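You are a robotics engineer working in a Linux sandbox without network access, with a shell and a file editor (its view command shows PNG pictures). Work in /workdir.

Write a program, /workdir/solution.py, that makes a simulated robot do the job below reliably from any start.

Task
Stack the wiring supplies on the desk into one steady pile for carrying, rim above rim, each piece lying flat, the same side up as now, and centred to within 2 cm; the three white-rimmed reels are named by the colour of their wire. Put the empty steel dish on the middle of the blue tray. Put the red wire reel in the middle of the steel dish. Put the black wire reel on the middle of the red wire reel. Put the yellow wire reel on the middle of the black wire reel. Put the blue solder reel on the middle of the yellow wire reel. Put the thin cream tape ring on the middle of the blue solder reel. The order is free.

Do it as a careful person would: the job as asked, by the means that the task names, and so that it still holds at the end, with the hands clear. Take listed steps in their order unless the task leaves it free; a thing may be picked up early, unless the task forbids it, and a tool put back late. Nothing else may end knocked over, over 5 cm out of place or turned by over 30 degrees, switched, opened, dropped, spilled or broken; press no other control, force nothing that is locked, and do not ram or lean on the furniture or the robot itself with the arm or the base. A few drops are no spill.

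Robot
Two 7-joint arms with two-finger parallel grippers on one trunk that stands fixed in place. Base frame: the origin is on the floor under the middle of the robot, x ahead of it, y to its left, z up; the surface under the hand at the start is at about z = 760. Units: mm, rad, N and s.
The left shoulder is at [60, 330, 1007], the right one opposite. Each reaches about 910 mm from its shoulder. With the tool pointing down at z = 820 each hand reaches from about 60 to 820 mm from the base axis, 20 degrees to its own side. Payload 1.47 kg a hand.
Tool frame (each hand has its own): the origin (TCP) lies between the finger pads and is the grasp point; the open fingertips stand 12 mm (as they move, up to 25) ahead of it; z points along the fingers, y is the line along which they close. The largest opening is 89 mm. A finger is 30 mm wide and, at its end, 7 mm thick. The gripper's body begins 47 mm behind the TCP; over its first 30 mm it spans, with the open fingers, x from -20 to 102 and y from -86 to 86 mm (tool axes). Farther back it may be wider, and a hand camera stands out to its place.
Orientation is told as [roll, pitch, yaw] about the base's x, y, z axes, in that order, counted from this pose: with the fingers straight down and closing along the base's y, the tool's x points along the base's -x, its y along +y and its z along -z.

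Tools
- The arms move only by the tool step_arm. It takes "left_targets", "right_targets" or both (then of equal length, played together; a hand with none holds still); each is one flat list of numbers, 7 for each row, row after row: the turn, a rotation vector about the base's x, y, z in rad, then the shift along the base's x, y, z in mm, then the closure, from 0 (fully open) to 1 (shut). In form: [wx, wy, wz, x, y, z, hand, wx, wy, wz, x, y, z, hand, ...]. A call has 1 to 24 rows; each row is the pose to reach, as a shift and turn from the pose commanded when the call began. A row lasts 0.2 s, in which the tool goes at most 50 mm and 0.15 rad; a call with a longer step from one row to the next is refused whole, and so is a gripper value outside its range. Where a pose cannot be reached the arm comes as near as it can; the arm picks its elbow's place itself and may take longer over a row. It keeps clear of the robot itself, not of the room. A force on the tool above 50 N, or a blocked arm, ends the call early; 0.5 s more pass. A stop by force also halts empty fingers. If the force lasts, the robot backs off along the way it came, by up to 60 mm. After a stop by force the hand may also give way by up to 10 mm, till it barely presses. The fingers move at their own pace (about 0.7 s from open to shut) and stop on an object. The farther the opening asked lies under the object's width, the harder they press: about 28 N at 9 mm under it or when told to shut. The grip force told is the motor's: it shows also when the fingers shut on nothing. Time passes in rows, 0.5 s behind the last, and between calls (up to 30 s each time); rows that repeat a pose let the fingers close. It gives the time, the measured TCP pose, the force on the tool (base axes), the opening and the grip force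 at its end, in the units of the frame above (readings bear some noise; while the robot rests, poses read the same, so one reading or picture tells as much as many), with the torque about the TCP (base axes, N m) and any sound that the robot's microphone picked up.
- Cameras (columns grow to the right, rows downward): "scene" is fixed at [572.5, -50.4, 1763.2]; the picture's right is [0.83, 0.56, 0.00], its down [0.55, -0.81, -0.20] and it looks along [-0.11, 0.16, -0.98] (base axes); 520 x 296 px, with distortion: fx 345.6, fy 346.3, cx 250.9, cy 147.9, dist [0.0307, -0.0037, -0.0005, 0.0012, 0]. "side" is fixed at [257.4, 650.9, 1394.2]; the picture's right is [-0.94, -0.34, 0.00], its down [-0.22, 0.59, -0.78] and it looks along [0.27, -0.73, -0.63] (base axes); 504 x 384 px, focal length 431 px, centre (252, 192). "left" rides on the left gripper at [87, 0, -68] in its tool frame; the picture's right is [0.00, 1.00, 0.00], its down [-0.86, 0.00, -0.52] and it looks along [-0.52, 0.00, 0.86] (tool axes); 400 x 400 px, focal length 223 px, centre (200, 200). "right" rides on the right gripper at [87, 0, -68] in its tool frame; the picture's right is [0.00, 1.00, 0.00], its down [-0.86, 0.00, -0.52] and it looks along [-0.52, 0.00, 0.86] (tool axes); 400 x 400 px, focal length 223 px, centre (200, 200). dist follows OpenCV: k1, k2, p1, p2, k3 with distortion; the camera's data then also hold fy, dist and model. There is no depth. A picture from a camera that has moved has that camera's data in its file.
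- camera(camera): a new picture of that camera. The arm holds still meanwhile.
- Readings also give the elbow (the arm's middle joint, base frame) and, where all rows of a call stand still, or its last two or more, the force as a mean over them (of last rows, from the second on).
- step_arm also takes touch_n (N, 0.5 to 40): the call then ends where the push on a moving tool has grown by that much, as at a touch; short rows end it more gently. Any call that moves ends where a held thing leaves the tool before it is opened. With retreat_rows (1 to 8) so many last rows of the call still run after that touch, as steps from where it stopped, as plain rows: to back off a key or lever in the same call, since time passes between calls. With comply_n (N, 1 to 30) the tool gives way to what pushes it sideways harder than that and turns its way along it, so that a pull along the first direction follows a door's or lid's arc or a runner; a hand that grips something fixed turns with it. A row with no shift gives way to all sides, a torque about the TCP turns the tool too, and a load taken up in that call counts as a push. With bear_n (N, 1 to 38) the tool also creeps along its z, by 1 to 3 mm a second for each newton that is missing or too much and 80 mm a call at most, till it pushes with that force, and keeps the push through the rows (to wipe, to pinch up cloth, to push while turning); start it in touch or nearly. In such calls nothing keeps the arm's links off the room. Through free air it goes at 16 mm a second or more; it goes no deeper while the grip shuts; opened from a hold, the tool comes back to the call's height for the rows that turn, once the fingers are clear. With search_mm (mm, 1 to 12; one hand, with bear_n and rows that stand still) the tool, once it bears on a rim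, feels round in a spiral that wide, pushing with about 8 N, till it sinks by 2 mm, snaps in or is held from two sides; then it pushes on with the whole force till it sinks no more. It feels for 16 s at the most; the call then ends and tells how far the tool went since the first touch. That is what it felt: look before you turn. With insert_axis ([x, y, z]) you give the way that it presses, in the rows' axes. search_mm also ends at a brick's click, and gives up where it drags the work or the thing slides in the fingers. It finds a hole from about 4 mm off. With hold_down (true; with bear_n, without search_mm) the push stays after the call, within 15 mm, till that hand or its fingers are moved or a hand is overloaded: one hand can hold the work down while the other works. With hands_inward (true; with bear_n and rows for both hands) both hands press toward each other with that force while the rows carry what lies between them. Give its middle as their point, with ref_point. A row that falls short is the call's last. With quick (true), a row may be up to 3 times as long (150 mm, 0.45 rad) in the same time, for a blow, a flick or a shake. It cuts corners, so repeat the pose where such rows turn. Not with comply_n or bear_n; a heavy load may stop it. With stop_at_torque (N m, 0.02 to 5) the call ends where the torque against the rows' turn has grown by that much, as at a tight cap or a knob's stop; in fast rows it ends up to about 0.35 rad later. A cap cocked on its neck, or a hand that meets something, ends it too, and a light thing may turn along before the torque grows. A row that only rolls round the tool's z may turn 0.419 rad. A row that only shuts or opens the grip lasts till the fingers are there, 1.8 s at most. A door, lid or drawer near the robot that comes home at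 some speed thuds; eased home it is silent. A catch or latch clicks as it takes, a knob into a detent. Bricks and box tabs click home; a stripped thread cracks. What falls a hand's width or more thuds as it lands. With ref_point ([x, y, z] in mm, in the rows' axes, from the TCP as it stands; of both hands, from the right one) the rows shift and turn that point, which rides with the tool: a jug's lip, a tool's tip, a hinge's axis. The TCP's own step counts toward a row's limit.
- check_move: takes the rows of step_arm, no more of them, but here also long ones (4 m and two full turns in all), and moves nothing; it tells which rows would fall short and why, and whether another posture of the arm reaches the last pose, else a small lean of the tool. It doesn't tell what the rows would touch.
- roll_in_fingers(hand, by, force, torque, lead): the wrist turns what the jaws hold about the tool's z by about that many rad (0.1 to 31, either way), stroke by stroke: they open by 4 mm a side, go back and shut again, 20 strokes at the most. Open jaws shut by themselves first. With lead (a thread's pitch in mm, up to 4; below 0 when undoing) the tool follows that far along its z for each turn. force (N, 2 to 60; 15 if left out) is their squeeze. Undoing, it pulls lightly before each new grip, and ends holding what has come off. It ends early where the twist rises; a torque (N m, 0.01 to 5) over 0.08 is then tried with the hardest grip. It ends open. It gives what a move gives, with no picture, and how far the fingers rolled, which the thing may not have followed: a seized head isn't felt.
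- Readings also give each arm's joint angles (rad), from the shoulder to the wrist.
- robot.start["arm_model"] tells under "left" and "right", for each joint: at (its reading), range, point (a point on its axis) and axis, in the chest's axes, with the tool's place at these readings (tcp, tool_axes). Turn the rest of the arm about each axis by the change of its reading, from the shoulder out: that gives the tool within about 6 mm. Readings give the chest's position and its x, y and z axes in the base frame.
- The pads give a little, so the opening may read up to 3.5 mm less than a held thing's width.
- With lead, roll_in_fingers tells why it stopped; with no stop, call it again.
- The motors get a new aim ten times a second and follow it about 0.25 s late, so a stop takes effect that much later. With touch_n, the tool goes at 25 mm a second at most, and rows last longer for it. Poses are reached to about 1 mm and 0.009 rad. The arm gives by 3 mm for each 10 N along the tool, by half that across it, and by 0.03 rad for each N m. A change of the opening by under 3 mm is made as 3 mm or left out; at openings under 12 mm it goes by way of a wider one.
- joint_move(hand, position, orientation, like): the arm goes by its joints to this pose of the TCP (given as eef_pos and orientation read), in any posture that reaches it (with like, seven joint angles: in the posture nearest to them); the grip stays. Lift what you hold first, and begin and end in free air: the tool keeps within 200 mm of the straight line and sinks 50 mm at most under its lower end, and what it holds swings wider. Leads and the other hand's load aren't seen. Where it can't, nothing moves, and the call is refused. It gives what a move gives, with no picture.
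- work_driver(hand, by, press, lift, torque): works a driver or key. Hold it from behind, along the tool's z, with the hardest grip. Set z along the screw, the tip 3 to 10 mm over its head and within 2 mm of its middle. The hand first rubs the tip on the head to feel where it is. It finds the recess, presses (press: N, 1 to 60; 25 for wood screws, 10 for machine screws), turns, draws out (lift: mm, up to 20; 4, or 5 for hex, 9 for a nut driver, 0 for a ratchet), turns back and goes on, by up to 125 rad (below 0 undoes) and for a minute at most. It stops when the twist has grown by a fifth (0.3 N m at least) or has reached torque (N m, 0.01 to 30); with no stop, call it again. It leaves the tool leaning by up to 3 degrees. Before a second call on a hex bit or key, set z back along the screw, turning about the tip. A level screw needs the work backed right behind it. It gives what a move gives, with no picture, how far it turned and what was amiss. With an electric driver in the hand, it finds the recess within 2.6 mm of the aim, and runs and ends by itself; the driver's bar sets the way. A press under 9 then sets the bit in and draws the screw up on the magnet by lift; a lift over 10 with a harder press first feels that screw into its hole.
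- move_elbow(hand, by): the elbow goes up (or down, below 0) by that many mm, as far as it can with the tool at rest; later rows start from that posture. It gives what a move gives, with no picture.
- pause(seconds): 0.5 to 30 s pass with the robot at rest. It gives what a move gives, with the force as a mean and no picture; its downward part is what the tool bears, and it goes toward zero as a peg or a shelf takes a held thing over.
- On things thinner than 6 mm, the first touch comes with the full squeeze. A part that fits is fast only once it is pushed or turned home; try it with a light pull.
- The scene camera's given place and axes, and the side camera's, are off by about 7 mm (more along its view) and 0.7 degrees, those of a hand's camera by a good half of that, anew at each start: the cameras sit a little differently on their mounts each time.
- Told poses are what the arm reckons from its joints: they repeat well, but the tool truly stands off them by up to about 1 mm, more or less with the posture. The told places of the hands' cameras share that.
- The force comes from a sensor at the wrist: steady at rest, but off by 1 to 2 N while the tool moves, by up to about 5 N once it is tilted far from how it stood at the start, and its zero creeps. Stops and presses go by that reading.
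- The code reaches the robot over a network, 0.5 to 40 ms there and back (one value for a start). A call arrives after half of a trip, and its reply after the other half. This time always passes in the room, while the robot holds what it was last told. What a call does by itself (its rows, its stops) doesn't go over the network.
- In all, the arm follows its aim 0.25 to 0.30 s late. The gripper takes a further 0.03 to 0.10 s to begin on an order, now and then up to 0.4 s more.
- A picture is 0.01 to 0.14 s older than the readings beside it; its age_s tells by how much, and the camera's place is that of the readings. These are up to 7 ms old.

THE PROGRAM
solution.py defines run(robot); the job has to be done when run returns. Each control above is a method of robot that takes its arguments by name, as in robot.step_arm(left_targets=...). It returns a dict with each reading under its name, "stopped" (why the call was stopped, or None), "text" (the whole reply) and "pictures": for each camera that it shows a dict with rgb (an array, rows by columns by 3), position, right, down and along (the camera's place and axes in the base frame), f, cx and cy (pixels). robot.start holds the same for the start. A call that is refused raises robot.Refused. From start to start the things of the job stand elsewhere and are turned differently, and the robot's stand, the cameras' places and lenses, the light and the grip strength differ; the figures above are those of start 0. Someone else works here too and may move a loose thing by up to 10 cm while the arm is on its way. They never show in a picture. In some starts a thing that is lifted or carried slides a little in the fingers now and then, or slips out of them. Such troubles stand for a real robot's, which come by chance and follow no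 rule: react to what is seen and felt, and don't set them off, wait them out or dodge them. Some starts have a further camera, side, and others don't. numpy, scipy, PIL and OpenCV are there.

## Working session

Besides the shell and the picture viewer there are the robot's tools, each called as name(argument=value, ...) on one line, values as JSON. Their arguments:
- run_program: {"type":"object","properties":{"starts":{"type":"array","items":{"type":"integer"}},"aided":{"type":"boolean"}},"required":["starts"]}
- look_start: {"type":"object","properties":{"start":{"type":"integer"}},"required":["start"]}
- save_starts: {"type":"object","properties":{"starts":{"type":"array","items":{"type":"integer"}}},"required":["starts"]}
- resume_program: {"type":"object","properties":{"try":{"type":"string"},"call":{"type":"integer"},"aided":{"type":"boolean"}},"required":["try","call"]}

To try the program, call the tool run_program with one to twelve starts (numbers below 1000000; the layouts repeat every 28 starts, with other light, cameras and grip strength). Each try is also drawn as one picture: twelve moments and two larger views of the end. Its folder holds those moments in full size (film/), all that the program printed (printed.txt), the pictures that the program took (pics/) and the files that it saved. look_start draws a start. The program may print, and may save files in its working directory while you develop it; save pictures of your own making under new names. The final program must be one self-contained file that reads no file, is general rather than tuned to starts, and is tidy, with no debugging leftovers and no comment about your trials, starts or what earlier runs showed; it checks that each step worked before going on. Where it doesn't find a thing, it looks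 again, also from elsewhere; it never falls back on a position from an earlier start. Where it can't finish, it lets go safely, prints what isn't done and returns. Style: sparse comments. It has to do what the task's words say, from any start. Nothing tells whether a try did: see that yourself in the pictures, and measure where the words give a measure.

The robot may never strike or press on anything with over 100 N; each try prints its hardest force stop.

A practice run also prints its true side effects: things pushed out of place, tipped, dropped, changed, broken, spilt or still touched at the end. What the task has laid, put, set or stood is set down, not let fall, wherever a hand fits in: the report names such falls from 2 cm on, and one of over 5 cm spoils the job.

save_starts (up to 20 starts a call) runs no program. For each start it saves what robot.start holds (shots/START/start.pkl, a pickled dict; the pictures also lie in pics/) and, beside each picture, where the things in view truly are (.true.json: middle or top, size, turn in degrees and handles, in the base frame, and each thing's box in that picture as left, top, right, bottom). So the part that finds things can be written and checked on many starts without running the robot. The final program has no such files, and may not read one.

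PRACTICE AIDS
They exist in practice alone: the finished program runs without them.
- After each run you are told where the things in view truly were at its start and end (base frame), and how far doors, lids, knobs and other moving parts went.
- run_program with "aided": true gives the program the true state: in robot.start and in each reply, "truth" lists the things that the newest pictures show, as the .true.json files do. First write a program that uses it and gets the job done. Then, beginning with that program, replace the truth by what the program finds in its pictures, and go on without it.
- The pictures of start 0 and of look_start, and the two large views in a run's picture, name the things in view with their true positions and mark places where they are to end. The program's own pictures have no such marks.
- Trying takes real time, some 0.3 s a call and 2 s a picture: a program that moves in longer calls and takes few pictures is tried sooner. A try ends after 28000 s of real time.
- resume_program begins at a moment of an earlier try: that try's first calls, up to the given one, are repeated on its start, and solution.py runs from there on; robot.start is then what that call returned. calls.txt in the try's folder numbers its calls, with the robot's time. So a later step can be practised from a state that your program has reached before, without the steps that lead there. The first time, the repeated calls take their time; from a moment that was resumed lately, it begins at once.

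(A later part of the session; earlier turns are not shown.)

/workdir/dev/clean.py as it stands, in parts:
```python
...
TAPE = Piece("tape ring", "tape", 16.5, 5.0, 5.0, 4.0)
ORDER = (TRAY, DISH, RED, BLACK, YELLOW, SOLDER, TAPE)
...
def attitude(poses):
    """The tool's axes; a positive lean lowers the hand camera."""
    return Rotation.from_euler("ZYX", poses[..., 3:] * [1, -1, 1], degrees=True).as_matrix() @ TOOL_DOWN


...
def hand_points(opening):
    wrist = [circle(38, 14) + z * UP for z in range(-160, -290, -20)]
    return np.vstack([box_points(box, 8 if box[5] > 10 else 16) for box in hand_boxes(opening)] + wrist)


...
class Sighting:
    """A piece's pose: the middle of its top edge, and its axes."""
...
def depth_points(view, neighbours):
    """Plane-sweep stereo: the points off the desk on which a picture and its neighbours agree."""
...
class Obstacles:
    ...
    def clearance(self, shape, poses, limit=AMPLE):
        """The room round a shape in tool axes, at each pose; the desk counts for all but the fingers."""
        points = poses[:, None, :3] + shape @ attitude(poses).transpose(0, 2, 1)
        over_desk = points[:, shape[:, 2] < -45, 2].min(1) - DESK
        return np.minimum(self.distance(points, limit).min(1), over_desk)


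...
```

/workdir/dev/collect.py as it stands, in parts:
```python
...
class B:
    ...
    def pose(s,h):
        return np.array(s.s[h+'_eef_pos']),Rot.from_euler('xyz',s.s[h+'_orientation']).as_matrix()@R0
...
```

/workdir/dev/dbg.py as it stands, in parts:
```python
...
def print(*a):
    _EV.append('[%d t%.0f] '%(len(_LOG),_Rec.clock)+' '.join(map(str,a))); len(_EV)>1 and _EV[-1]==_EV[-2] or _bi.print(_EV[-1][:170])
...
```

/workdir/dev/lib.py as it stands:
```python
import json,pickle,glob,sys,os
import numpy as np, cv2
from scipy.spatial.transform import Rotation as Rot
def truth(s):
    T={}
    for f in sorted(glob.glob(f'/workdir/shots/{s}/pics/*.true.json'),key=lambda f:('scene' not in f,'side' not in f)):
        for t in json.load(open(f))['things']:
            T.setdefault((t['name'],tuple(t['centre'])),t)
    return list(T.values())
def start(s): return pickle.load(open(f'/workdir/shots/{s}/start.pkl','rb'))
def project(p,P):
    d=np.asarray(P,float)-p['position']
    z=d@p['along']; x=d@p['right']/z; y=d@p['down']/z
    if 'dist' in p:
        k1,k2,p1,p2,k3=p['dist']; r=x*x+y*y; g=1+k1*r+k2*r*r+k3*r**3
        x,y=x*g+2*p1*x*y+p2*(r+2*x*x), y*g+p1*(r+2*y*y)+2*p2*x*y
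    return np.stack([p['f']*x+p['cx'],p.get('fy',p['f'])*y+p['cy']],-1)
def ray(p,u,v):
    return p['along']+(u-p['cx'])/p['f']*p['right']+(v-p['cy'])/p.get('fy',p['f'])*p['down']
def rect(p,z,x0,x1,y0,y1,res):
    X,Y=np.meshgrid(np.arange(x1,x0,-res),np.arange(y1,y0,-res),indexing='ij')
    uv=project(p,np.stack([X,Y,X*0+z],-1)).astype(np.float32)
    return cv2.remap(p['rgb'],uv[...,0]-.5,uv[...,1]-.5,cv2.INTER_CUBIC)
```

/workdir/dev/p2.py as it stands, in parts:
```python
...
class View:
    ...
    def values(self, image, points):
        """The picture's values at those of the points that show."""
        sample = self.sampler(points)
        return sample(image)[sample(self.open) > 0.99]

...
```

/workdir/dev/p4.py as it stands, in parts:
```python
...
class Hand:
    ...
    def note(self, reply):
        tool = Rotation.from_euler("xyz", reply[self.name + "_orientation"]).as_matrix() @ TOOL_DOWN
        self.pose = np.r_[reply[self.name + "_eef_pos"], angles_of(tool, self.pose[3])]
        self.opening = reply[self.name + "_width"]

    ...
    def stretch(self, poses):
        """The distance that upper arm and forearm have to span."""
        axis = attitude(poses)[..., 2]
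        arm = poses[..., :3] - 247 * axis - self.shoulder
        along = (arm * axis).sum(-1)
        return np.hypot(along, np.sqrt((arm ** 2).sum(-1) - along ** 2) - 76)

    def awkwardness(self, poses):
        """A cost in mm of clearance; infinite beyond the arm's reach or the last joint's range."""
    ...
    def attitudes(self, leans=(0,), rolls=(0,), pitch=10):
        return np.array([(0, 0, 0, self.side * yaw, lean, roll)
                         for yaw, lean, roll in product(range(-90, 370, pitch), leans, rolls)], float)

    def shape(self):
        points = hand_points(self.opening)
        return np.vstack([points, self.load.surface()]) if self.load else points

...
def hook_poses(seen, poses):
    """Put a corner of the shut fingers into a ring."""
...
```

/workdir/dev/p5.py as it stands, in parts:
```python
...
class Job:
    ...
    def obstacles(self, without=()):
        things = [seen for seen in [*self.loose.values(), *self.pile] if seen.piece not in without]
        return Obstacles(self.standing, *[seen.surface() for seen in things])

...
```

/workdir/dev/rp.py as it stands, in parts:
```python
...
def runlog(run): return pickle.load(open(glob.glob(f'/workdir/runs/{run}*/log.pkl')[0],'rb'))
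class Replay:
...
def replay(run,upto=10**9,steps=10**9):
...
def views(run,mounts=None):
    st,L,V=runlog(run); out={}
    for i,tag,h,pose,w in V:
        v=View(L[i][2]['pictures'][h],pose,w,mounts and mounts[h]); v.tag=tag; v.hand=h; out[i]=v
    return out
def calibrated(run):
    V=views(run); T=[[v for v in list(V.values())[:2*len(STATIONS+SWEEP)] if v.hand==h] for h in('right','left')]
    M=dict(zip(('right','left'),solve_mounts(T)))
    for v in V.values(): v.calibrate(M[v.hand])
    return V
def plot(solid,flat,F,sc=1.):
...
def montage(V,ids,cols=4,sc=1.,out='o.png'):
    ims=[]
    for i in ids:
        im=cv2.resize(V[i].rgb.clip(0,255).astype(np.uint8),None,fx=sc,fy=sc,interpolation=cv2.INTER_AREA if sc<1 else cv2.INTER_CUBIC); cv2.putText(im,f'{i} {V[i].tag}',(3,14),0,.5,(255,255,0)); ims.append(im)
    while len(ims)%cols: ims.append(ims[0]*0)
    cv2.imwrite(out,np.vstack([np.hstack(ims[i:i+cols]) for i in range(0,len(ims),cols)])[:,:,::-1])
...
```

```bash
cd /workdir/dev; python3 - <<'E'
from rp import *
st,L,V=runlog('009_start49')
print(st['text'][:1800])
print(L[0][0],L[0][2]['text'][:1500])
E
cat kin.py
```

```text
clock: 0.0
left_eef_pos: [451.1, 104.2, 1038.7]
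left_orientation: [0.002, 0.0, 0.0]
left_contact_force: [0.0, 0.0, 0.0]
left_torque: [0.0, 0.0, 0.0]
left_width: 88.9
left_grip_force: 0.1
left_joint angles: [0.496, -0.093, 0.028, 1.937, 0.002, 1.299, -2.618]
left_elbow: [81.0, 317.1, 1304.1]
right_eef_pos: [472.3, -410.8, 1044.7]
right_orientation: [0.0, 0.0, 0.0]
right_contact_force: [0.0, 0.0, 0.0]
right_torque: [0.0, 0.0, 0.0]
right_width: 88.9
right_grip_force: 0.1
right_joint angles: [-1.03, -0.281, 0.737, 2.026, 0.194, 1.33, 2.782]
right_elbow: [67.9, -273.9, 1298.8]
chest position: [0.0, 0.0, 1006.9]
chest axes: [[1.0, 0.0, 0.0], [0.0, 1.0, 0.0], [0.0, 0.0, 1.0]]
step_arm clock: 3.6
left_eef_pos: [279.7, 289.3, 1079.6]
left_orientation: [0.0, 0.0, 0.346]
left_contact_force: [0.0, 0.0, 0.2]
left_mean force: [-0.38, 0.25, 0.18]
left_torque: [0.0, 0.0, 0.0]
left_width: 88.9
left_grip_force: 0.1
left_joint angles: [0.349, -0.881, -0.096, 2.405, -0.073, 1.616, -2.512]
left_elbow: [-120.1, 401.0, 1233.9]
right_eef_pos: [472.3, -410.8, 1044.7]
right_orientation: [0.0, 0.0, 0.0]
right_contact_force: [0.0, 0.2, 0.2]
right_mean force: [-0.02, 0.08, 0.18]
right_torque: [-0.03, 0.0, 0.0]
right_width: 88.9
right_grip_force: 0.2
right_joint angles: [-1.03, -0.281, 0.737, 2.026, 0.194, 1.33, 2.782]
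right_elbow: [67.9, -273.9, 1298.8]
left joints allow a turn about the tool's z of: [2.443, -6.283]
chest position: [0.0, 0.0, 1006.9]
chest axes: [[1.0, 0.0, 0.0], [0.0, 1.0, 0.0], [0.0, 0.0, 1.0]]
from lib import *
R0=np.diag([-1.,1,-1])
def rv(v): return Rot.from_rotvec(v).as_matrix()
class Arm:
    def __init__(s,st,h):
        m=st['arm_model'][h]; o=np.array(st['chest position']); A=np.array(st['chest axes']).T
        s.q0=np.array(m['at']); s.rng=np.array(m['range']); s.pt=np.array(m['point'])@A.T+o; s.ax=np.array(m['axis'])@A.T
        s.ax/=np.linalg.norm(s.ax,axis=1)[:,None]
        s.p=A@m['tcp']+o; s.R=A@np.array(m['tool_axes']).T
    def fk(s,q):
        R=np.eye(3); t=np.zeros(3); P=[];Ax=[]
        for i in range(7):
            P.append(R@s.pt[i]+t); Ax.append(R@s.ax[i])
            r=rv(s.ax[i]*(q[i]-s.q0[i])); t=t+R@(s.pt[i]-r@s.pt[i]); R=R@r
        return R@s.p+t,R@s.R,np.array(P),np.array(Ax)
    def ik(s,p,R,q,n=100):
        q=np.array(q,float)
        for _ in range(n):
            p1,R1,P,A=s.fk(q)
            e=np.r_[(p-p1)/300,Rot.from_matrix(R@R1.T).as_rotvec()]
            if np.linalg.norm(e)<1e-4: break
            J=np.r_[np.cross(A,p1-P).T/300,A.T]
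            dq=J.T@np.linalg.solve(J@J.T+1e-3*np.eye(6),e)
            dq*=min(1,.3/np.abs(dq).max())
            q=np.clip(q+dq,s.rng[:,0]+.03,s.rng[:,1]-.03)
        return q,np.linalg.norm(e)*300
if __name__=='__main__':
    st=start(0)
    for h in('left','right'):
        a=Arm(st,h); p,R,P,A=a.fk(a.q0)
        print(h,np.linalg.norm(P[3]-P[1]),np.linalg.norm(P[5]-P[3]),P[5]-p)
        p,R,P,A=a.fk(np.zeros(7)); print(p.round(),P.round(),A.round(2))
    a=Arm(st,'left')
    for tilt in (0,10,15,20,25,30,35,40,45):
        r=650
        q=a.q0
        while True:
            q,e=a.ik(np.array([60+r,330,785.]),rv([0,-np.radians(tilt),0])@R0,q)
            if e>1: break
            r+=3
        print(tilt,r,q.round(2))
```

```bash
cd /workdir/dev; cat > t8.py <<'E'
from rp import *
for s in range(40):
    st=start(s)
    print(s,[(h[0],np.round(st[h+'_eef_pos']).astype(int).tolist(),round(st[h+'_joint angles'][6],2)) for h in('left','right')],end=' | ' if s%2==0 else '\n')
D=[]
for run in ['007_start7','008_start0','008_start7','009_start29','009_start33','009_start39','009_start48','009_start53']:
    st,L,V=runlog(run)
    class R: start=st
    H=[Hand(R,'left'),Hand(R,'right')]
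    for n,k,x in L:
        for h in H:
            if h.name+'_targets' in k:
                h.note(x); arm=h.pose[:3]-h.shoulder
                w=h.side*(h.pose[3]-np.degrees(np.arctan2(arm[1],arm[0])))
                D.append((h.side,w,np.degrees(x[h.name+'_joint angles'][6]),*h.pose))
D=np.array(D)
for sd in(1,-1):
    d=D[D[:,0]==sd]; off=d[:,2]-d[:,1]
    print(sd,np.percentile(off,[0,1,10,50,90,99,100]),'q7 min',d[:,2].min())
    print(d[np.argsort(d[:,2])[:40:5]])
E
python3 t8.py
```

```text
0 [('l', [423, 187, 1063], -2.69), ('r', [504, -233, 970], -2.79)] | 1 [('l', [440, 143, 988], -2.65), ('r', [433, -163, 1022], -2.45)]
2 [('l', [438, 152, 1060], -2.66), ('r', [513, -299, 986], -2.8)] | 3 [('l', [432, 167, 1059], -2.67), ('r', [484, -275, 1011], -2.45)]
4 [('l', [382, 89, 1057], -2.48), ('r', [416, -203, 1056], -2.42)] | 5 [('l', [430, 171, 1035], -2.68), ('r', [435, -158, 1038], -2.46)]
6 [('l', [431, 167, 1032], -2.67), ('r', [388, -252, 1055], -2.42)] | 7 [('l', [434, 160, 992], -2.67), ('r', [477, -250, 1018], -2.5)]
8 [('l', [445, 128, 982], -2.63), ('r', [441, -261, 998], -2.47)] | 9 [('l', [460, 202, 981], -2.56), ('r', [419, -194, 1072], -2.43)]
10 [('l', [441, 140, 987], -2.65), ('r', [426, -182, 1052], -2.42)] | 11 [('l', [430, 171, 1002], -2.68), ('r', [421, -192, 1054], -2.42)]
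12 [('l', [478, 239, 990], -2.53), ('r', [425, -184, 1044], -2.42)] | 13 [('l', [444, 134, 1002], -2.64), ('r', [426, -275, 1015], -2.36)]
14 [('l', [456, 79, 1035], -2.58), ('r', [404, -226, 1078], -2.42)] | 15 [('l', [419, 196, 1029], -2.7), ('r', [508, -228, 992], -2.92)]
16 [('l', [442, 138, 1013], -2.64), ('r', [413, -209, 1071], -2.43)] | 17 [('l', [570, 217, 986], -2.45), ('r', [425, -182, 1046], -2.42)]
18 [('l', [432, 165, 1026], -2.67), ('r', [464, -228, 981], -2.63)] | 19 [('l', [381, 90, 1074], -2.48), ('r', [405, -223, 1042], -2.41)]
20 [('l', [487, 218, 999], -2.53), ('r', [445, -129, 1060], -2.59)] | 21 [('l', [388, 56, 1063], -2.45), ('r', [392, -246, 1063], -2.42)]
22 [('l', [484, 227, 1007], -2.54), ('r', [410, -215, 1029], -2.4)] | 23 [('l', [447, 119, 979], -2.63), ('r', [397, -238, 1072], -2.42)]
24 [('l', [471, 253, 1004], -2.53), ('r', [582, -301, 996], -2.57)] | 25 [('l', [433, 164, 1068], -2.67), ('r', [519, -308, 998], -2.62)]
26 [('l', [420, 194, 1067], -2.7), ('r', [424, -187, 1029], -2.43)] | 27 [('l', [442, 136, 1001], -2.64), ('r', [460, -292, 1030], -2.73)]
28 [('l', [438, 151, 1041], -2.65), ('r', [439, -147, 1011], -2.47)] | 29 [('l', [430, 170, 1069], -2.68), ('r', [425, -184, 1062], -2.43)]
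30 [('l', [435, 157, 1070], -2.66), ('r', [438, -270, 1034], -2.37)] | 31 [('l', [604, 171, 975], -2.61), ('r', [429, -176, 1072], -2.44)]
32 [('l', [479, 112, 982], -2.66), ('r', [414, -206, 1064], -2.43)] | 33 [('l', [440, 142, 1014], -2.65), ('r', [401, -231, 1035], -2.41)]
34 [('l', [434, 161, 1069], -2.66), ('r', [420, -195, 1060], -2.42)] | 35 [('l', [376, 112, 1067], -2.41), ('r', [420, -196, 1012], -2.42)]
36 [('l', [432, 166, 1014], -2.67), ('r', [416, -288, 1049], -2.63)] | 37 [('l', [417, 200, 1060], -2.71), ('r', [402, -230, 1078], -2.42)]
38 [('l', [418, 197, 1016], -2.7), ('r', [428, -176, 1040], -2.44)] | 39 [('l', [486, 223, 995], -2.53), ('r', [374, -118, 1072], -2.41)]
1 [-206.  -192.1 -184.2 -177.1 -162.1 -138.2 -133.8] q7 min -171.88733853924697
[[   1.    17.1 -171.9  635.4  278.1  984.8   11.9   12.1    0. ]
 [   1.    29.4 -162.3  689.6  134.3  985.    12.1   12.     0. ]
 [   1.    17.  -161.4  635.2  278.1  985.2   11.8   12.     0. ]
 [   1.    17.  -160.9  634.7  277.9  985.5   11.8   11.9    0.3]
 [   1.    30.2 -159.2  279.9  290.  1080.9   19.9    0.1    0.2]
 [   1.    20.9 -157.9  690.6  230.7  985.    11.9   11.9    0.3]
 [   1.    21.2 -157.   690.3  229.9  985.    12.1   11.9    0.1]
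 [   1.    36.4 -153.6  619.    49.7  802.8    9.8   -0.1    0.2]]
-1 [-209.1 -203.8 -194.3 -180.5 -158.4 -148.2 -132.4] q7 min -174.17916971977027
[[  -1.    21.  -174.2  690.2 -230.   985.   -12.    11.9    0. ]
 [  -1.    20.9 -172.4  689.9 -230.1  985.2  -11.9   12.     0.1]
 [  -1.    17.5 -171.4  635.3 -278.2  984.9  -12.4   11.9    0.1]
 [  -1.    26.3 -166.8  635.1 -182.   985.1  -11.9   12.     0.1]
 [  -1.    31.2 -166.   603.7   -1.6  831.6   -0.1    0.1   -0.1]
 [  -1.    26.4 -164.7  634.9 -181.3  985.   -11.9   11.9    0. ]
 [  -1.    17.1 -163.2  635.  -278.4  985.5  -12.    12.     0.1]
 [  -1.    29.5 -163.   689.7 -133.9  984.8  -12.2   11.9    0. ]]
```

```bash
cd /workdir/dev; cat > t9.py <<'E'
from rp import *
for run in sys.argv[1:]:
    j,r=replay(run,steps=1)
    pickle.dump((j.standing,j.lying,{p.name:(s.top,s.axes) for p,s in j.loose.items()}),open(f'map_{run}.pkl','wb'))
    print(run,j.loose[TAPE].top)
    im=plot(j.standing,j.lying,j.loose.values(),2.)[:900,:1100]
    cv2.imwrite(f'o_{run}.png',im)
E
python3 t9.py 009_start29 009_start53 009_start39; python3 -c "
import cv2,numpy as np
cv2.imwrite('/workdir/dev/o.png',np.hstack([cv2.imread(f'/workdir/dev/o_009_start{s}.png')[100:800,100:800] for s in (29,53)]))"; cat srch2.py
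```

```text
009_start29 [837.8 282.1 765. ]
009_start53 [845.8 191.  765. ]
009_start39 [829.7 251.8 765. ]
exec(open('srch.py').read().split('for s in (0,1,11')[0])
from scipy import ndimage as ni
def handpts(w):
    P=[]
    for b in boxes(w):
        g=np.meshgrid(*[np.linspace(b[2*i],b[2*i+1],int((b[2*i+1]-b[2*i])/12)+2) for i in range(3)],indexing='ij')
        q=np.stack(g,-1).reshape(-1,3); on=((q==b[0::2])|(q==b[1::2])).any(1); P.append(q[on])
    P.append([[38*np.cos(a),38*np.sin(a),z] for a in np.arange(0,6.28,.4) for z in range(-150,-290,-15)])
    return np.vstack(P)
Q=world([50,0]); lo=np.array([450,-150,750.]); V=np.ones((190,270,120),bool); i=np.round((Q-lo)/3).astype(int); i=i[((i>=0)&(i<V.shape)).all(1)]; V[tuple(i.T)]=0
D=ni.distance_transform_edt(V)*3
def cl(W):
    i=np.clip(np.round((W-lo)/3).astype(int),0,np.array(V.shape)-1); return D[i[...,0],i[...,1],i[...,2]].min(-1)
def search(tp,S,rolls,ws,lim=638):
    A=np.array([(y,l,r) for y in range(-180,180,5) for l in range(-70,45,5) for r in rolls])
    R=Rot.from_euler('ZYX',A*[1,-1,1],degrees=True).as_matrix()@R0
    res=[]
    for w in ws:
        if len(rolls)==1: tip=np.array([[-15,0,ext(33)],[15,0,ext(33)]])
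        else: tip=np.array([[a,b*(w/2+7),ext(w)] for a in(-15,15) for b in(-1,1)])
        T=np.einsum('nij,kj->nki',R,tip); T=T[np.arange(len(R)),T[:,:,2].argmin(1)]
        p=np.array([*tp,761])-T
        d=p-247*R[:,:,2]-S; a=(d*R[:,:,2]).sum(1); rr=d-a[:,None]*R[:,:,2]; r=np.linalg.norm(rr,axis=1); st=np.hypot(a,r-76)
        H=handpts(w)
        for k in np.nonzero(st<lim)[0]:
            W=p[k]+H@R[k].T
            c=min(cl(W),W[H[:,2]<-26,2].min()-760,cl((p[k]-247*R[k,:,2]-rr[k]/r[k]*np.array([[38],[76],[130]])))-48)
            res.append((round(c,1),w,*A[k],round(st[k])))
    return [tuple(float(v) for v in r) for r in sorted(res)[::-1][:4]]
if __name__=='__main__':
  for n,tp,S in (('1',(837,282),[60,330,1007]),('25',(844,242),[60,380,1007]),('11',(828,201),[60,280,1007])):
    print(n,'grasp',search(tp,np.array(S),[0],[44]))
    for dx in(0,-10): print(n,'touch',dx,search(np.array(tp)+[dx,0],np.array(S),range(-50,51,5),[0,45,89]))
```

View /workdir/dev/o.png

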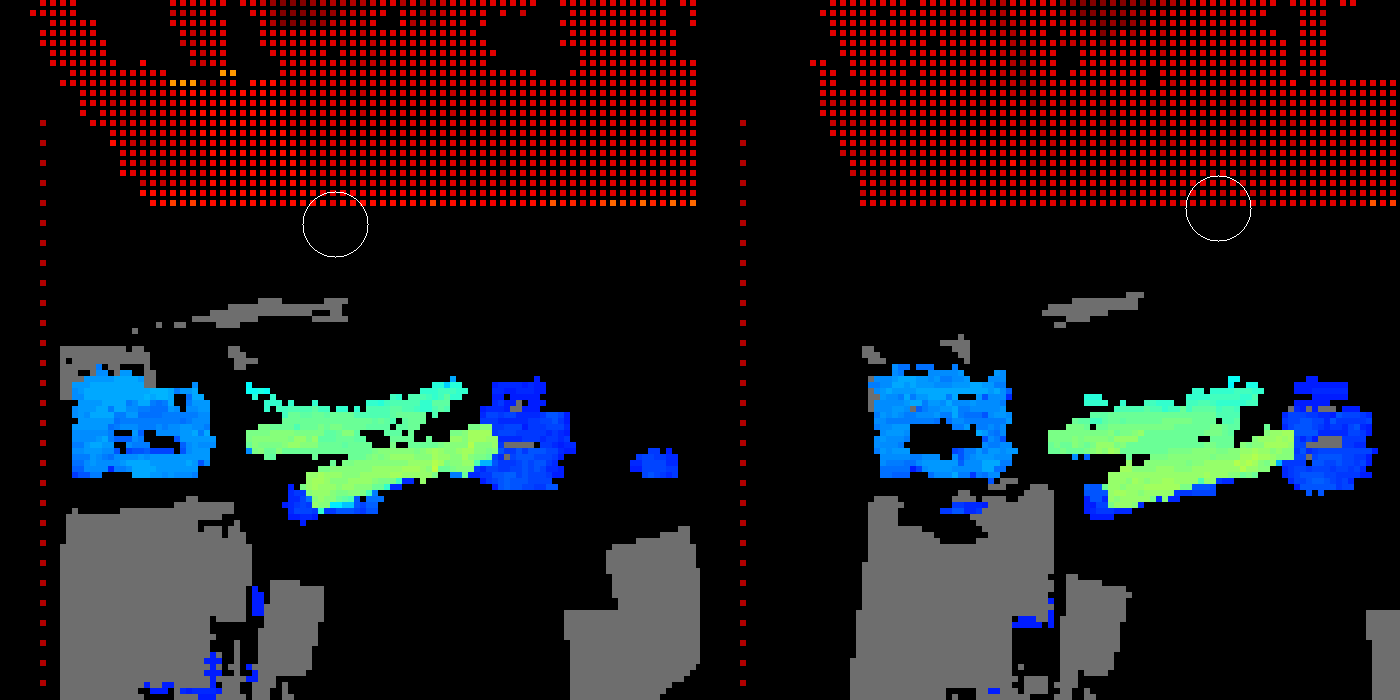

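```bash
cd /workdir/dev; python3 - <<'E'
from rp import *
V=views('009_start29'); ids=list(V)
print([(i,V[i].pose[:3].round()) for i in ids[17:24]])
V2=views('009_start53'); ids2=list(V2)
montage({0:V[ids[22]],1:V2[ids2[20]]},[0,1],2,1.7)
E
cat srch.py | head -40
```

```text
[(39, array([635., -10., 986.])), (41, array([690.,  38., 984.])), (43, array([634.,  86., 985.])), (45, array([691., 134., 986.])), (47, array([635., 182., 984.])), (49, array([690., 230., 985.])), (51, array([635., 278., 985.]))]
from kin import *
def ori(yaw=0,lean=0): return rv([0,0,np.radians(yaw)])@rv([0,-np.radians(lean),0])@R0
def ext(w): return 12+np.sqrt(55**2-(w/2-8.93)**2)-42.04
def boxes(w):
    return np.array([[-16,16,-w/2-12,w/2+12,-25,ext(w)],[-14,14,-48-.45*w,48+.45*w,-85,-25],[-24,24,-52,52,-75,-45],[-31,31,-52,52,-110,-75],[-37,37,-49,49,-150,-110],
     [-58,-30,-18,18,-116,-80],[76,108,-18,18,-97,-63],[30,80,-8,8,-125,-88]])
def clear(p,R,w,Q):
    q=(Q-p)@R; B=boxes(w)
    d=np.maximum(np.maximum(B[None,:,0::2]-q[:,None],q[:,None]-B[None,:,1::2]),0)
    d=np.linalg.norm(d,axis=2).min(0)
    c=np.hypot(np.maximum(np.hypot(q[:,0],q[:,1])-38,0),np.maximum(np.maximum(q[:,2]+150,-285-q[:,2]),0)).min()
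    return min(d.min(),c)
def plate(c,l,t,yaw,top):
    u=np.array([np.cos(np.radians(yaw)),np.sin(np.radians(yaw))]); v=np.array([-u[1],u[0]])
    return [[*(c+a*u+b*v),z] for a in np.linspace(-l/2,l/2,int(l/6)+2) for b in np.linspace(-t/2,t/2,int(t/10)+2) for z in np.arange(top,765,-8)]
def world(off):
    Q=plate(np.array([668,254]),88,7,105,852)+plate(np.array([683,283]),80,3,94,846)+plate(np.array([700,270]),88,3,94,829)+plate(np.array([692,385]),55,42,90,797)+plate(np.array([684,192]),34,45,88,780)+plate(np.array([672,127]),30,30,0,780)
    Q+=[[810+dx,y,z] for y in range(-300,600,6) for dx,z in((0,903),(0,915),(0,928),(0,940),(20,903),(40,903),(60,903),(80,903))]
    Q+=[[x,445,z] for x in range(300,810,8) for z in(903,920,940)]
    return np.array(Q,float)+[*off,0]
def stretch(p,R,S):
    d=p-247*R[:,2]-S; a=d@R[:,2]; r=np.linalg.norm(d-a*R[:,2]); return np.hypot(a,r-76)
for s in (0,1,11,18,25,15,23,19,3,4,21,26,5,12,17,20):
    T=truth(s); tp=[t for t in T if t['name']=='tape roll'][0]['centre']; pk=[t for t in T if t['name']=='lens protector pack']
    off=np.array(pk[0]['centre'][:2])-[668,254] if pk else np.array([50,-50])
    Q=world(off); Q=Q[np.hypot(*(Q[:,:2]-tp[:2]).T)<260]
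    out=[]
    for lim in (642,635,625):
      res=[]
      for sg in (1,-1):
        for lean in range(-40,41,5):
            for yaw in range(-180,180,10):
                R=ori(yaw,lean); p=np.array([tp[0],tp[1],761])-R@[np.sign(lean)*15,0,ext(33)]
                if stretch(p,R,np.array([60,330*sg,1007]))>lim: continue
                c=min(clear(p+[0,0,dz],R,48,Q) for dz in(0,12))
                res.append((round(min(c,25)-.1*abs(lean),1),round(c),sg,yaw,lean))
      out.append(max(res)[1:] if res else None)
    print(s,tp,off,out)
```

View /workdir/dev/o.png

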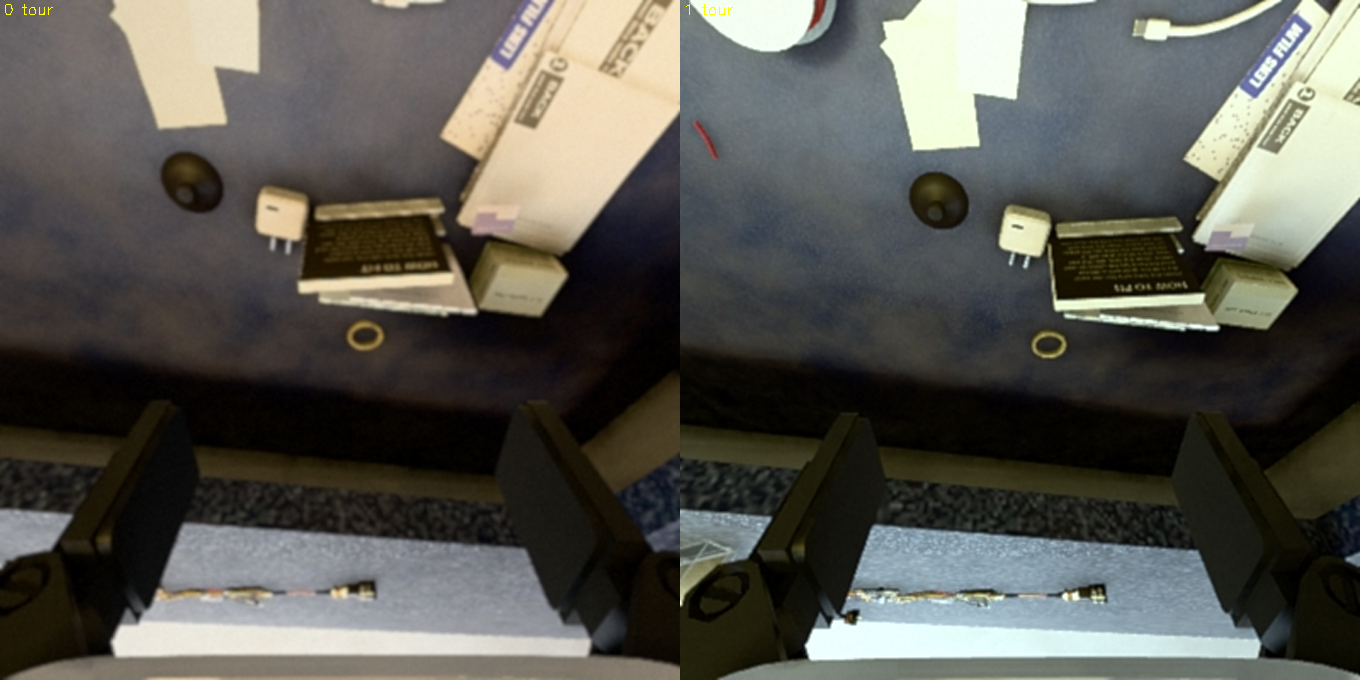

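```bash
cd /workdir/dev; cat > t10.py <<'E'
from rp import *
def load(run):
    j=Job(Replay(run)); j.standing,j.lying,L=pickle.load(open(f'map_{run}.pkl','rb'))
    j.loose={p:Sighting(p,*L[p.name]) for p in ORDER if p.name in L}; return j
if __name__=='__main__':
  for run in sys.argv[1:]:
    j=load(run); ring=j.loose[TAPE]; hard=j.obstacles([TAPE]); h=j.hands[1]
    S=j.standing; m=(abs(S[:,1]-ring.top[1])<60)&(S[:,2]>880); print(run,ring.top,'edge x pct',np.percentile(S[m,0],[0,1,3,10]))
    for z in range(880,950,10):
        k=m&(abs(S[:,2]-z)<5); print(z,k.sum(),S[k,0].min() if k.any() else None,end='; ')
    print()
    P=hook_poses(ring,h.attitudes(range(-45,46,5),range(-45,46,5),5)); P=P[np.isfinite(h.awkwardness(P))]
    sh=hand_points(0); t=time.time()
    c=np.concatenate([hard.clearance(sh,P[i:i+200]) for i in range(0,len(P),200)]); print(len(P),time.time()-t)
    for i in np.argsort(-c)[:10]:
        W=P[i,:3]+sh@attitude(P[i]).T; d,k=hard.tree.query(W)
        hi=hard.tree.data[k][:,2]>875
        print(P[i],round(c[i],1),'stretch %.0f'%h.stretch(P[i]),'counter %.1f'%d[hi].min(),sh[hi][d[hi].argmin()],'low %.1f'%d[~hi].min(),sh[~hi][d[~hi].argmin()])
E
python3 t10.py 009_start29 009_start53
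```

```text
009_start29 [837.8 282.1 765. ] edge x pct [850. 850. 855. 860.]
880 0 None; 890 0 None; 900 96 860.0; 910 282 850.0; 920 279 850.0; 930 468 850.0; 940 1095 850.0; 
6434 20.160592317581177
[838.1 298.1 784.9 225.    0.   35. ] 6.2 stretch 612 counter 6.8 [  31.   52. -110.] low 6.2 [-31.  -37.1 -75. ]
[832.8 272.8 787.5 270.    5.   20. ] 5.9 stretch 618 counter 6.3 [ -15.5   52.  -110. ] low 5.9 [-31. -52. -75.]
[832.8 272.8 787.5  90.   -5.  -20. ] 5.9 stretch 618 counter 6.3 [  15.5  -52.  -110. ] low 5.9 [ 31.  52. -75.]
[830.8 283.5 790.2  75.  -25.  -25. ] 5.6 stretch 626 counter 9.0 [ 31.  -52.  -98.3] low 5.6 [  0.  52. -75.]
[830.8 283.5 790.2 255.   25.   25. ] 5.6 stretch 626 counter 9.0 [-31.   52.  -98.3] low 5.6 [  0. -52. -75.]
[832.  291.  787.5 275.   -5.   20. ] 5.6 stretch 621 counter 5.6 [ -31.   52. -110.] low 7.4 [-24. -52. -75.]
[832.  291.  787.5  95.    5.  -20. ] 5.6 stretch 621 counter 5.6 [  31.  -52. -110.] low 7.4 [ 24.  52. -75.]
[830.3 281.3 789.8  75.  -20.  -25. ] 5.6 stretch 619 counter 10.3 [ 15.5 -52.  -98.3] low 5.6 [ 24.  52. -75.]
[830.3 281.3 789.8 255.   20.   25. ] 5.6 stretch 619 counter 10.3 [-15.5  52.  -98.3] low 5.6 [-24. -52. -75.]
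[832.8 270.6 786.2  90.    0.  -20. ] 5.4 stretch 620 counter 6.5 [  15.5  -52.  -110. ] low 5.4 [ 31.  52. -75.]
009_start53 [845.8 191.  765. ] edge x pct [850. 850. 850. 860.]
880 0 None; 890 0 None; 900 15 860.0; 910 283 850.0; 920 281 850.0; 930 322 850.0; 940 1340 850.0; 
5270 7.314271688461304
[847.8 206.7 786.4 195.  -15.   45. ] 7.5 stretch 632 counter 7.5 [  80.    8. -125.] low 7.6 [-58.  -6. -92.]
[837.9 196.9 790.   75.  -35.  -30. ] 7.3 stretch 622 counter 10.0 [ 31.  -52.  -98.3] low 7.3 [  0.   52.  -98.3]
[838.3 189.5 789.8  80.  -20.  -25. ] 6.4 stretch 621 counter 6.4 [ -37.   -49.  -123.3] low 6.5 [ 15.5  52.  -75. ]
[838.3 189.5 789.8 260.   20.   25. ] 6.4 stretch 621 counter 6.4 [  37.    49.  -123.3] low 6.5 [-15.5 -52.  -75. ]
[838.5 199.  789.7  75.  -40.  -30. ] 6.3 stretch 627 counter 10.3 [  31.  -52. -110.] low 6.3 [  0.   52.  -98.3]
[838.7 191.1 790.2 265.   25.   25. ] 6.3 stretch 616 counter 7.3 [-31.   52.  -98.3] low 6.3 [-12. -52. -75.]
[838.7 191.1 790.2  85.  -25.  -25. ] 6.3 stretch 616 counter 7.3 [ 31.  -52.  -98.3] low 6.3 [ 12.  52. -75.]
[838.5 197.5 790.   70.  -35.  -30. ] 6.2 stretch 635 counter 6.2 [  -7.4  -49.  -136.7] low 10.5 [ 31.  52. -75.]
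[848.2 207.5 785.5 200.  -10.   45. ] 6.1 stretch 633 counter 6.1 [  37.    49.  -123.3] low 7.6 [-58. -18. -92.]
[837.7 195.5 790.   70.  -30.  -30. ] 6.1 stretch 628 counter 6.1 [ -22.2  -49.  -136.7] low 9.3 [ 31.  52. -75.]
```

```bash
cd /workdir/dev; cat > t11.py <<'E'
from rp import *
import matplotlib; matplotlib.use('Agg'); import matplotlib.pyplot as plt
fig,ax=plt.subplots(2,2,figsize=(14,11))
for r,(run,y) in enumerate((('009_start29',282),('009_start53',191))):
    V=list(calibrated(run).values()); vs=V[12+5:24]
    C=[depth_points(vs[i],vs[max(0,i-2):i]+vs[i+1:i+3]) for i in range(1,6)]
    pickle.dump(C,open(f'raw_{run}.pkl','wb'))
    for P in C:
        m=abs(P[:,1]-y-15)<45; ax[r,0].plot(P[m,0],P[m,2],'.',ms=1)
        m=(P[:,2]>810)&(P[:,2]<880); ax[r,1].plot(P[m,0],P[m,1],'.',ms=1)
    ax[r,0].set_xlim(680,920); ax[r,0].set_ylim(755,960); ax[r,0].grid(); ax[r,1].set_xlim(680,840); ax[r,1].set_ylim(y-80,y+100); ax[r,1].grid()
plt.tight_layout(); plt.savefig('o.png',dpi=90)
E
python3 t11.py; python3 -c "
from lib import *
for t in truth(29):
    if 'pack' in t['name'] or 'tape' in t['name']: print(t)"
```

```text
{'name': 'tape roll', 'centre': [837.0, 282.0, 762.0], 'size': [33.0, 33.0, 5.0], 'yaw': -17.0, 'tilt': 0, 'foot_top_z': [760.0, 765.0], 'box': [217, 249, 226, 260]}
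{'name': 'lens protector pack', 'centre': [718.0, 254.0, 807.0], 'size': [88.0, 7.0, 89.0], 'yaw': 105.0, 'tilt': 0, 'foot_top_z': [763.0, 852.0], 'box': [229, 215, 253, 231]}Traceback (most recent call last):
  File "/workdir/dev/t11.py", line 2, in <module>
    import matplotlib; matplotlib.use('Agg'); import matplotlib.pyplot as plt
    ^^^^^^^^^^^^^^^^^
ModuleNotFoundError: No module named 'matplotlib'
```

View /workdir/dev/o.png

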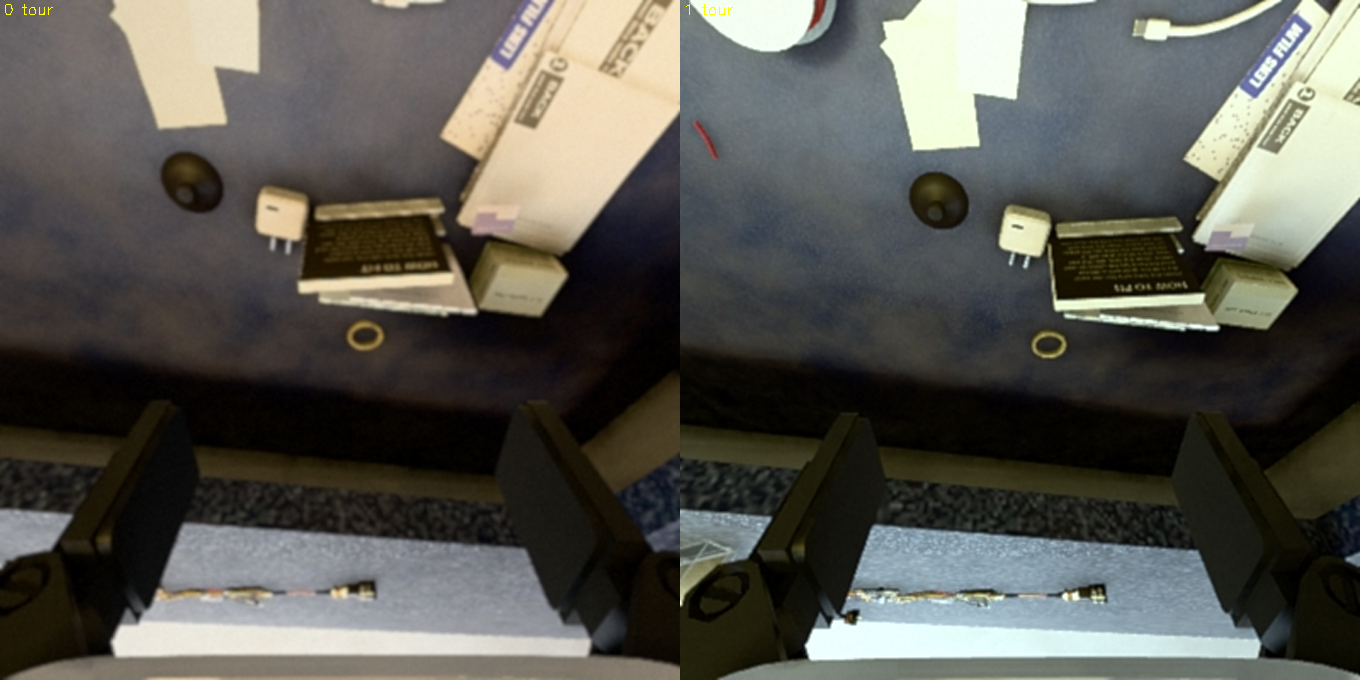

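```bash
cd /workdir/dev; cat > t11.py <<'E'
from rp import *
def scat(sets,xl,yl,sc=2.4):
    im=np.full((int((yl[1]-yl[0])*sc),int((xl[1]-xl[0])*sc),3),255,np.uint8)
    for x in range(xl[0],xl[1],20): cv2.line(im,(int((x-xl[0])*sc),0),(int((x-xl[0])*sc),9999),(220,220,220)); cv2.putText(im,str(x),(int((x-xl[0])*sc),10),0,.33,(0,0,0))
    for y in range(yl[0],yl[1],20): cv2.line(im,(0,int((yl[1]-y)*sc)),(9999,int((yl[1]-y)*sc)),(220,220,220)); cv2.putText(im,str(y),(0,int((yl[1]-y)*sc)),0,.33,(0,0,0))
    for P,c in zip(sets,[(255,0,0),(0,160,0),(0,0,255),(200,0,200),(0,160,200)]*3):
        i=((yl[1]-P[:,1])*sc).astype(int); j=((P[:,0]-xl[0])*sc).astype(int); m=(i>=0)&(j>=0)&(i<im.shape[0])&(j<im.shape[1]); im[i[m],j[m]]=c
    return im
if __name__=='__main__':
  rows=[]
  for r,(run,y) in enumerate((('009_start29',280),('009_start53',200))):
    V=list(calibrated(run).values()); vs=V[12+5:24]
    C=[depth_points(vs[i],vs[max(0,i-2):i]+vs[i+1:i+3]) for i in range(1,6)]
    pickle.dump(C,open(f'raw_{run}.pkl','wb'))
    rows.append(np.hstack([scat([P[abs(P[:,1]-y-15)<45][:,[0,2]] for P in C],(680,920),(760,960)),scat([P[(P[:,2]>810)&(P[:,2]<960)][:,:2] for P in C],(680,920),(y-80,y+120))]))
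  cv2.imwrite('o.png',np.vstack(rows))
E
python3 t11.py
```

```text
(no output)
```

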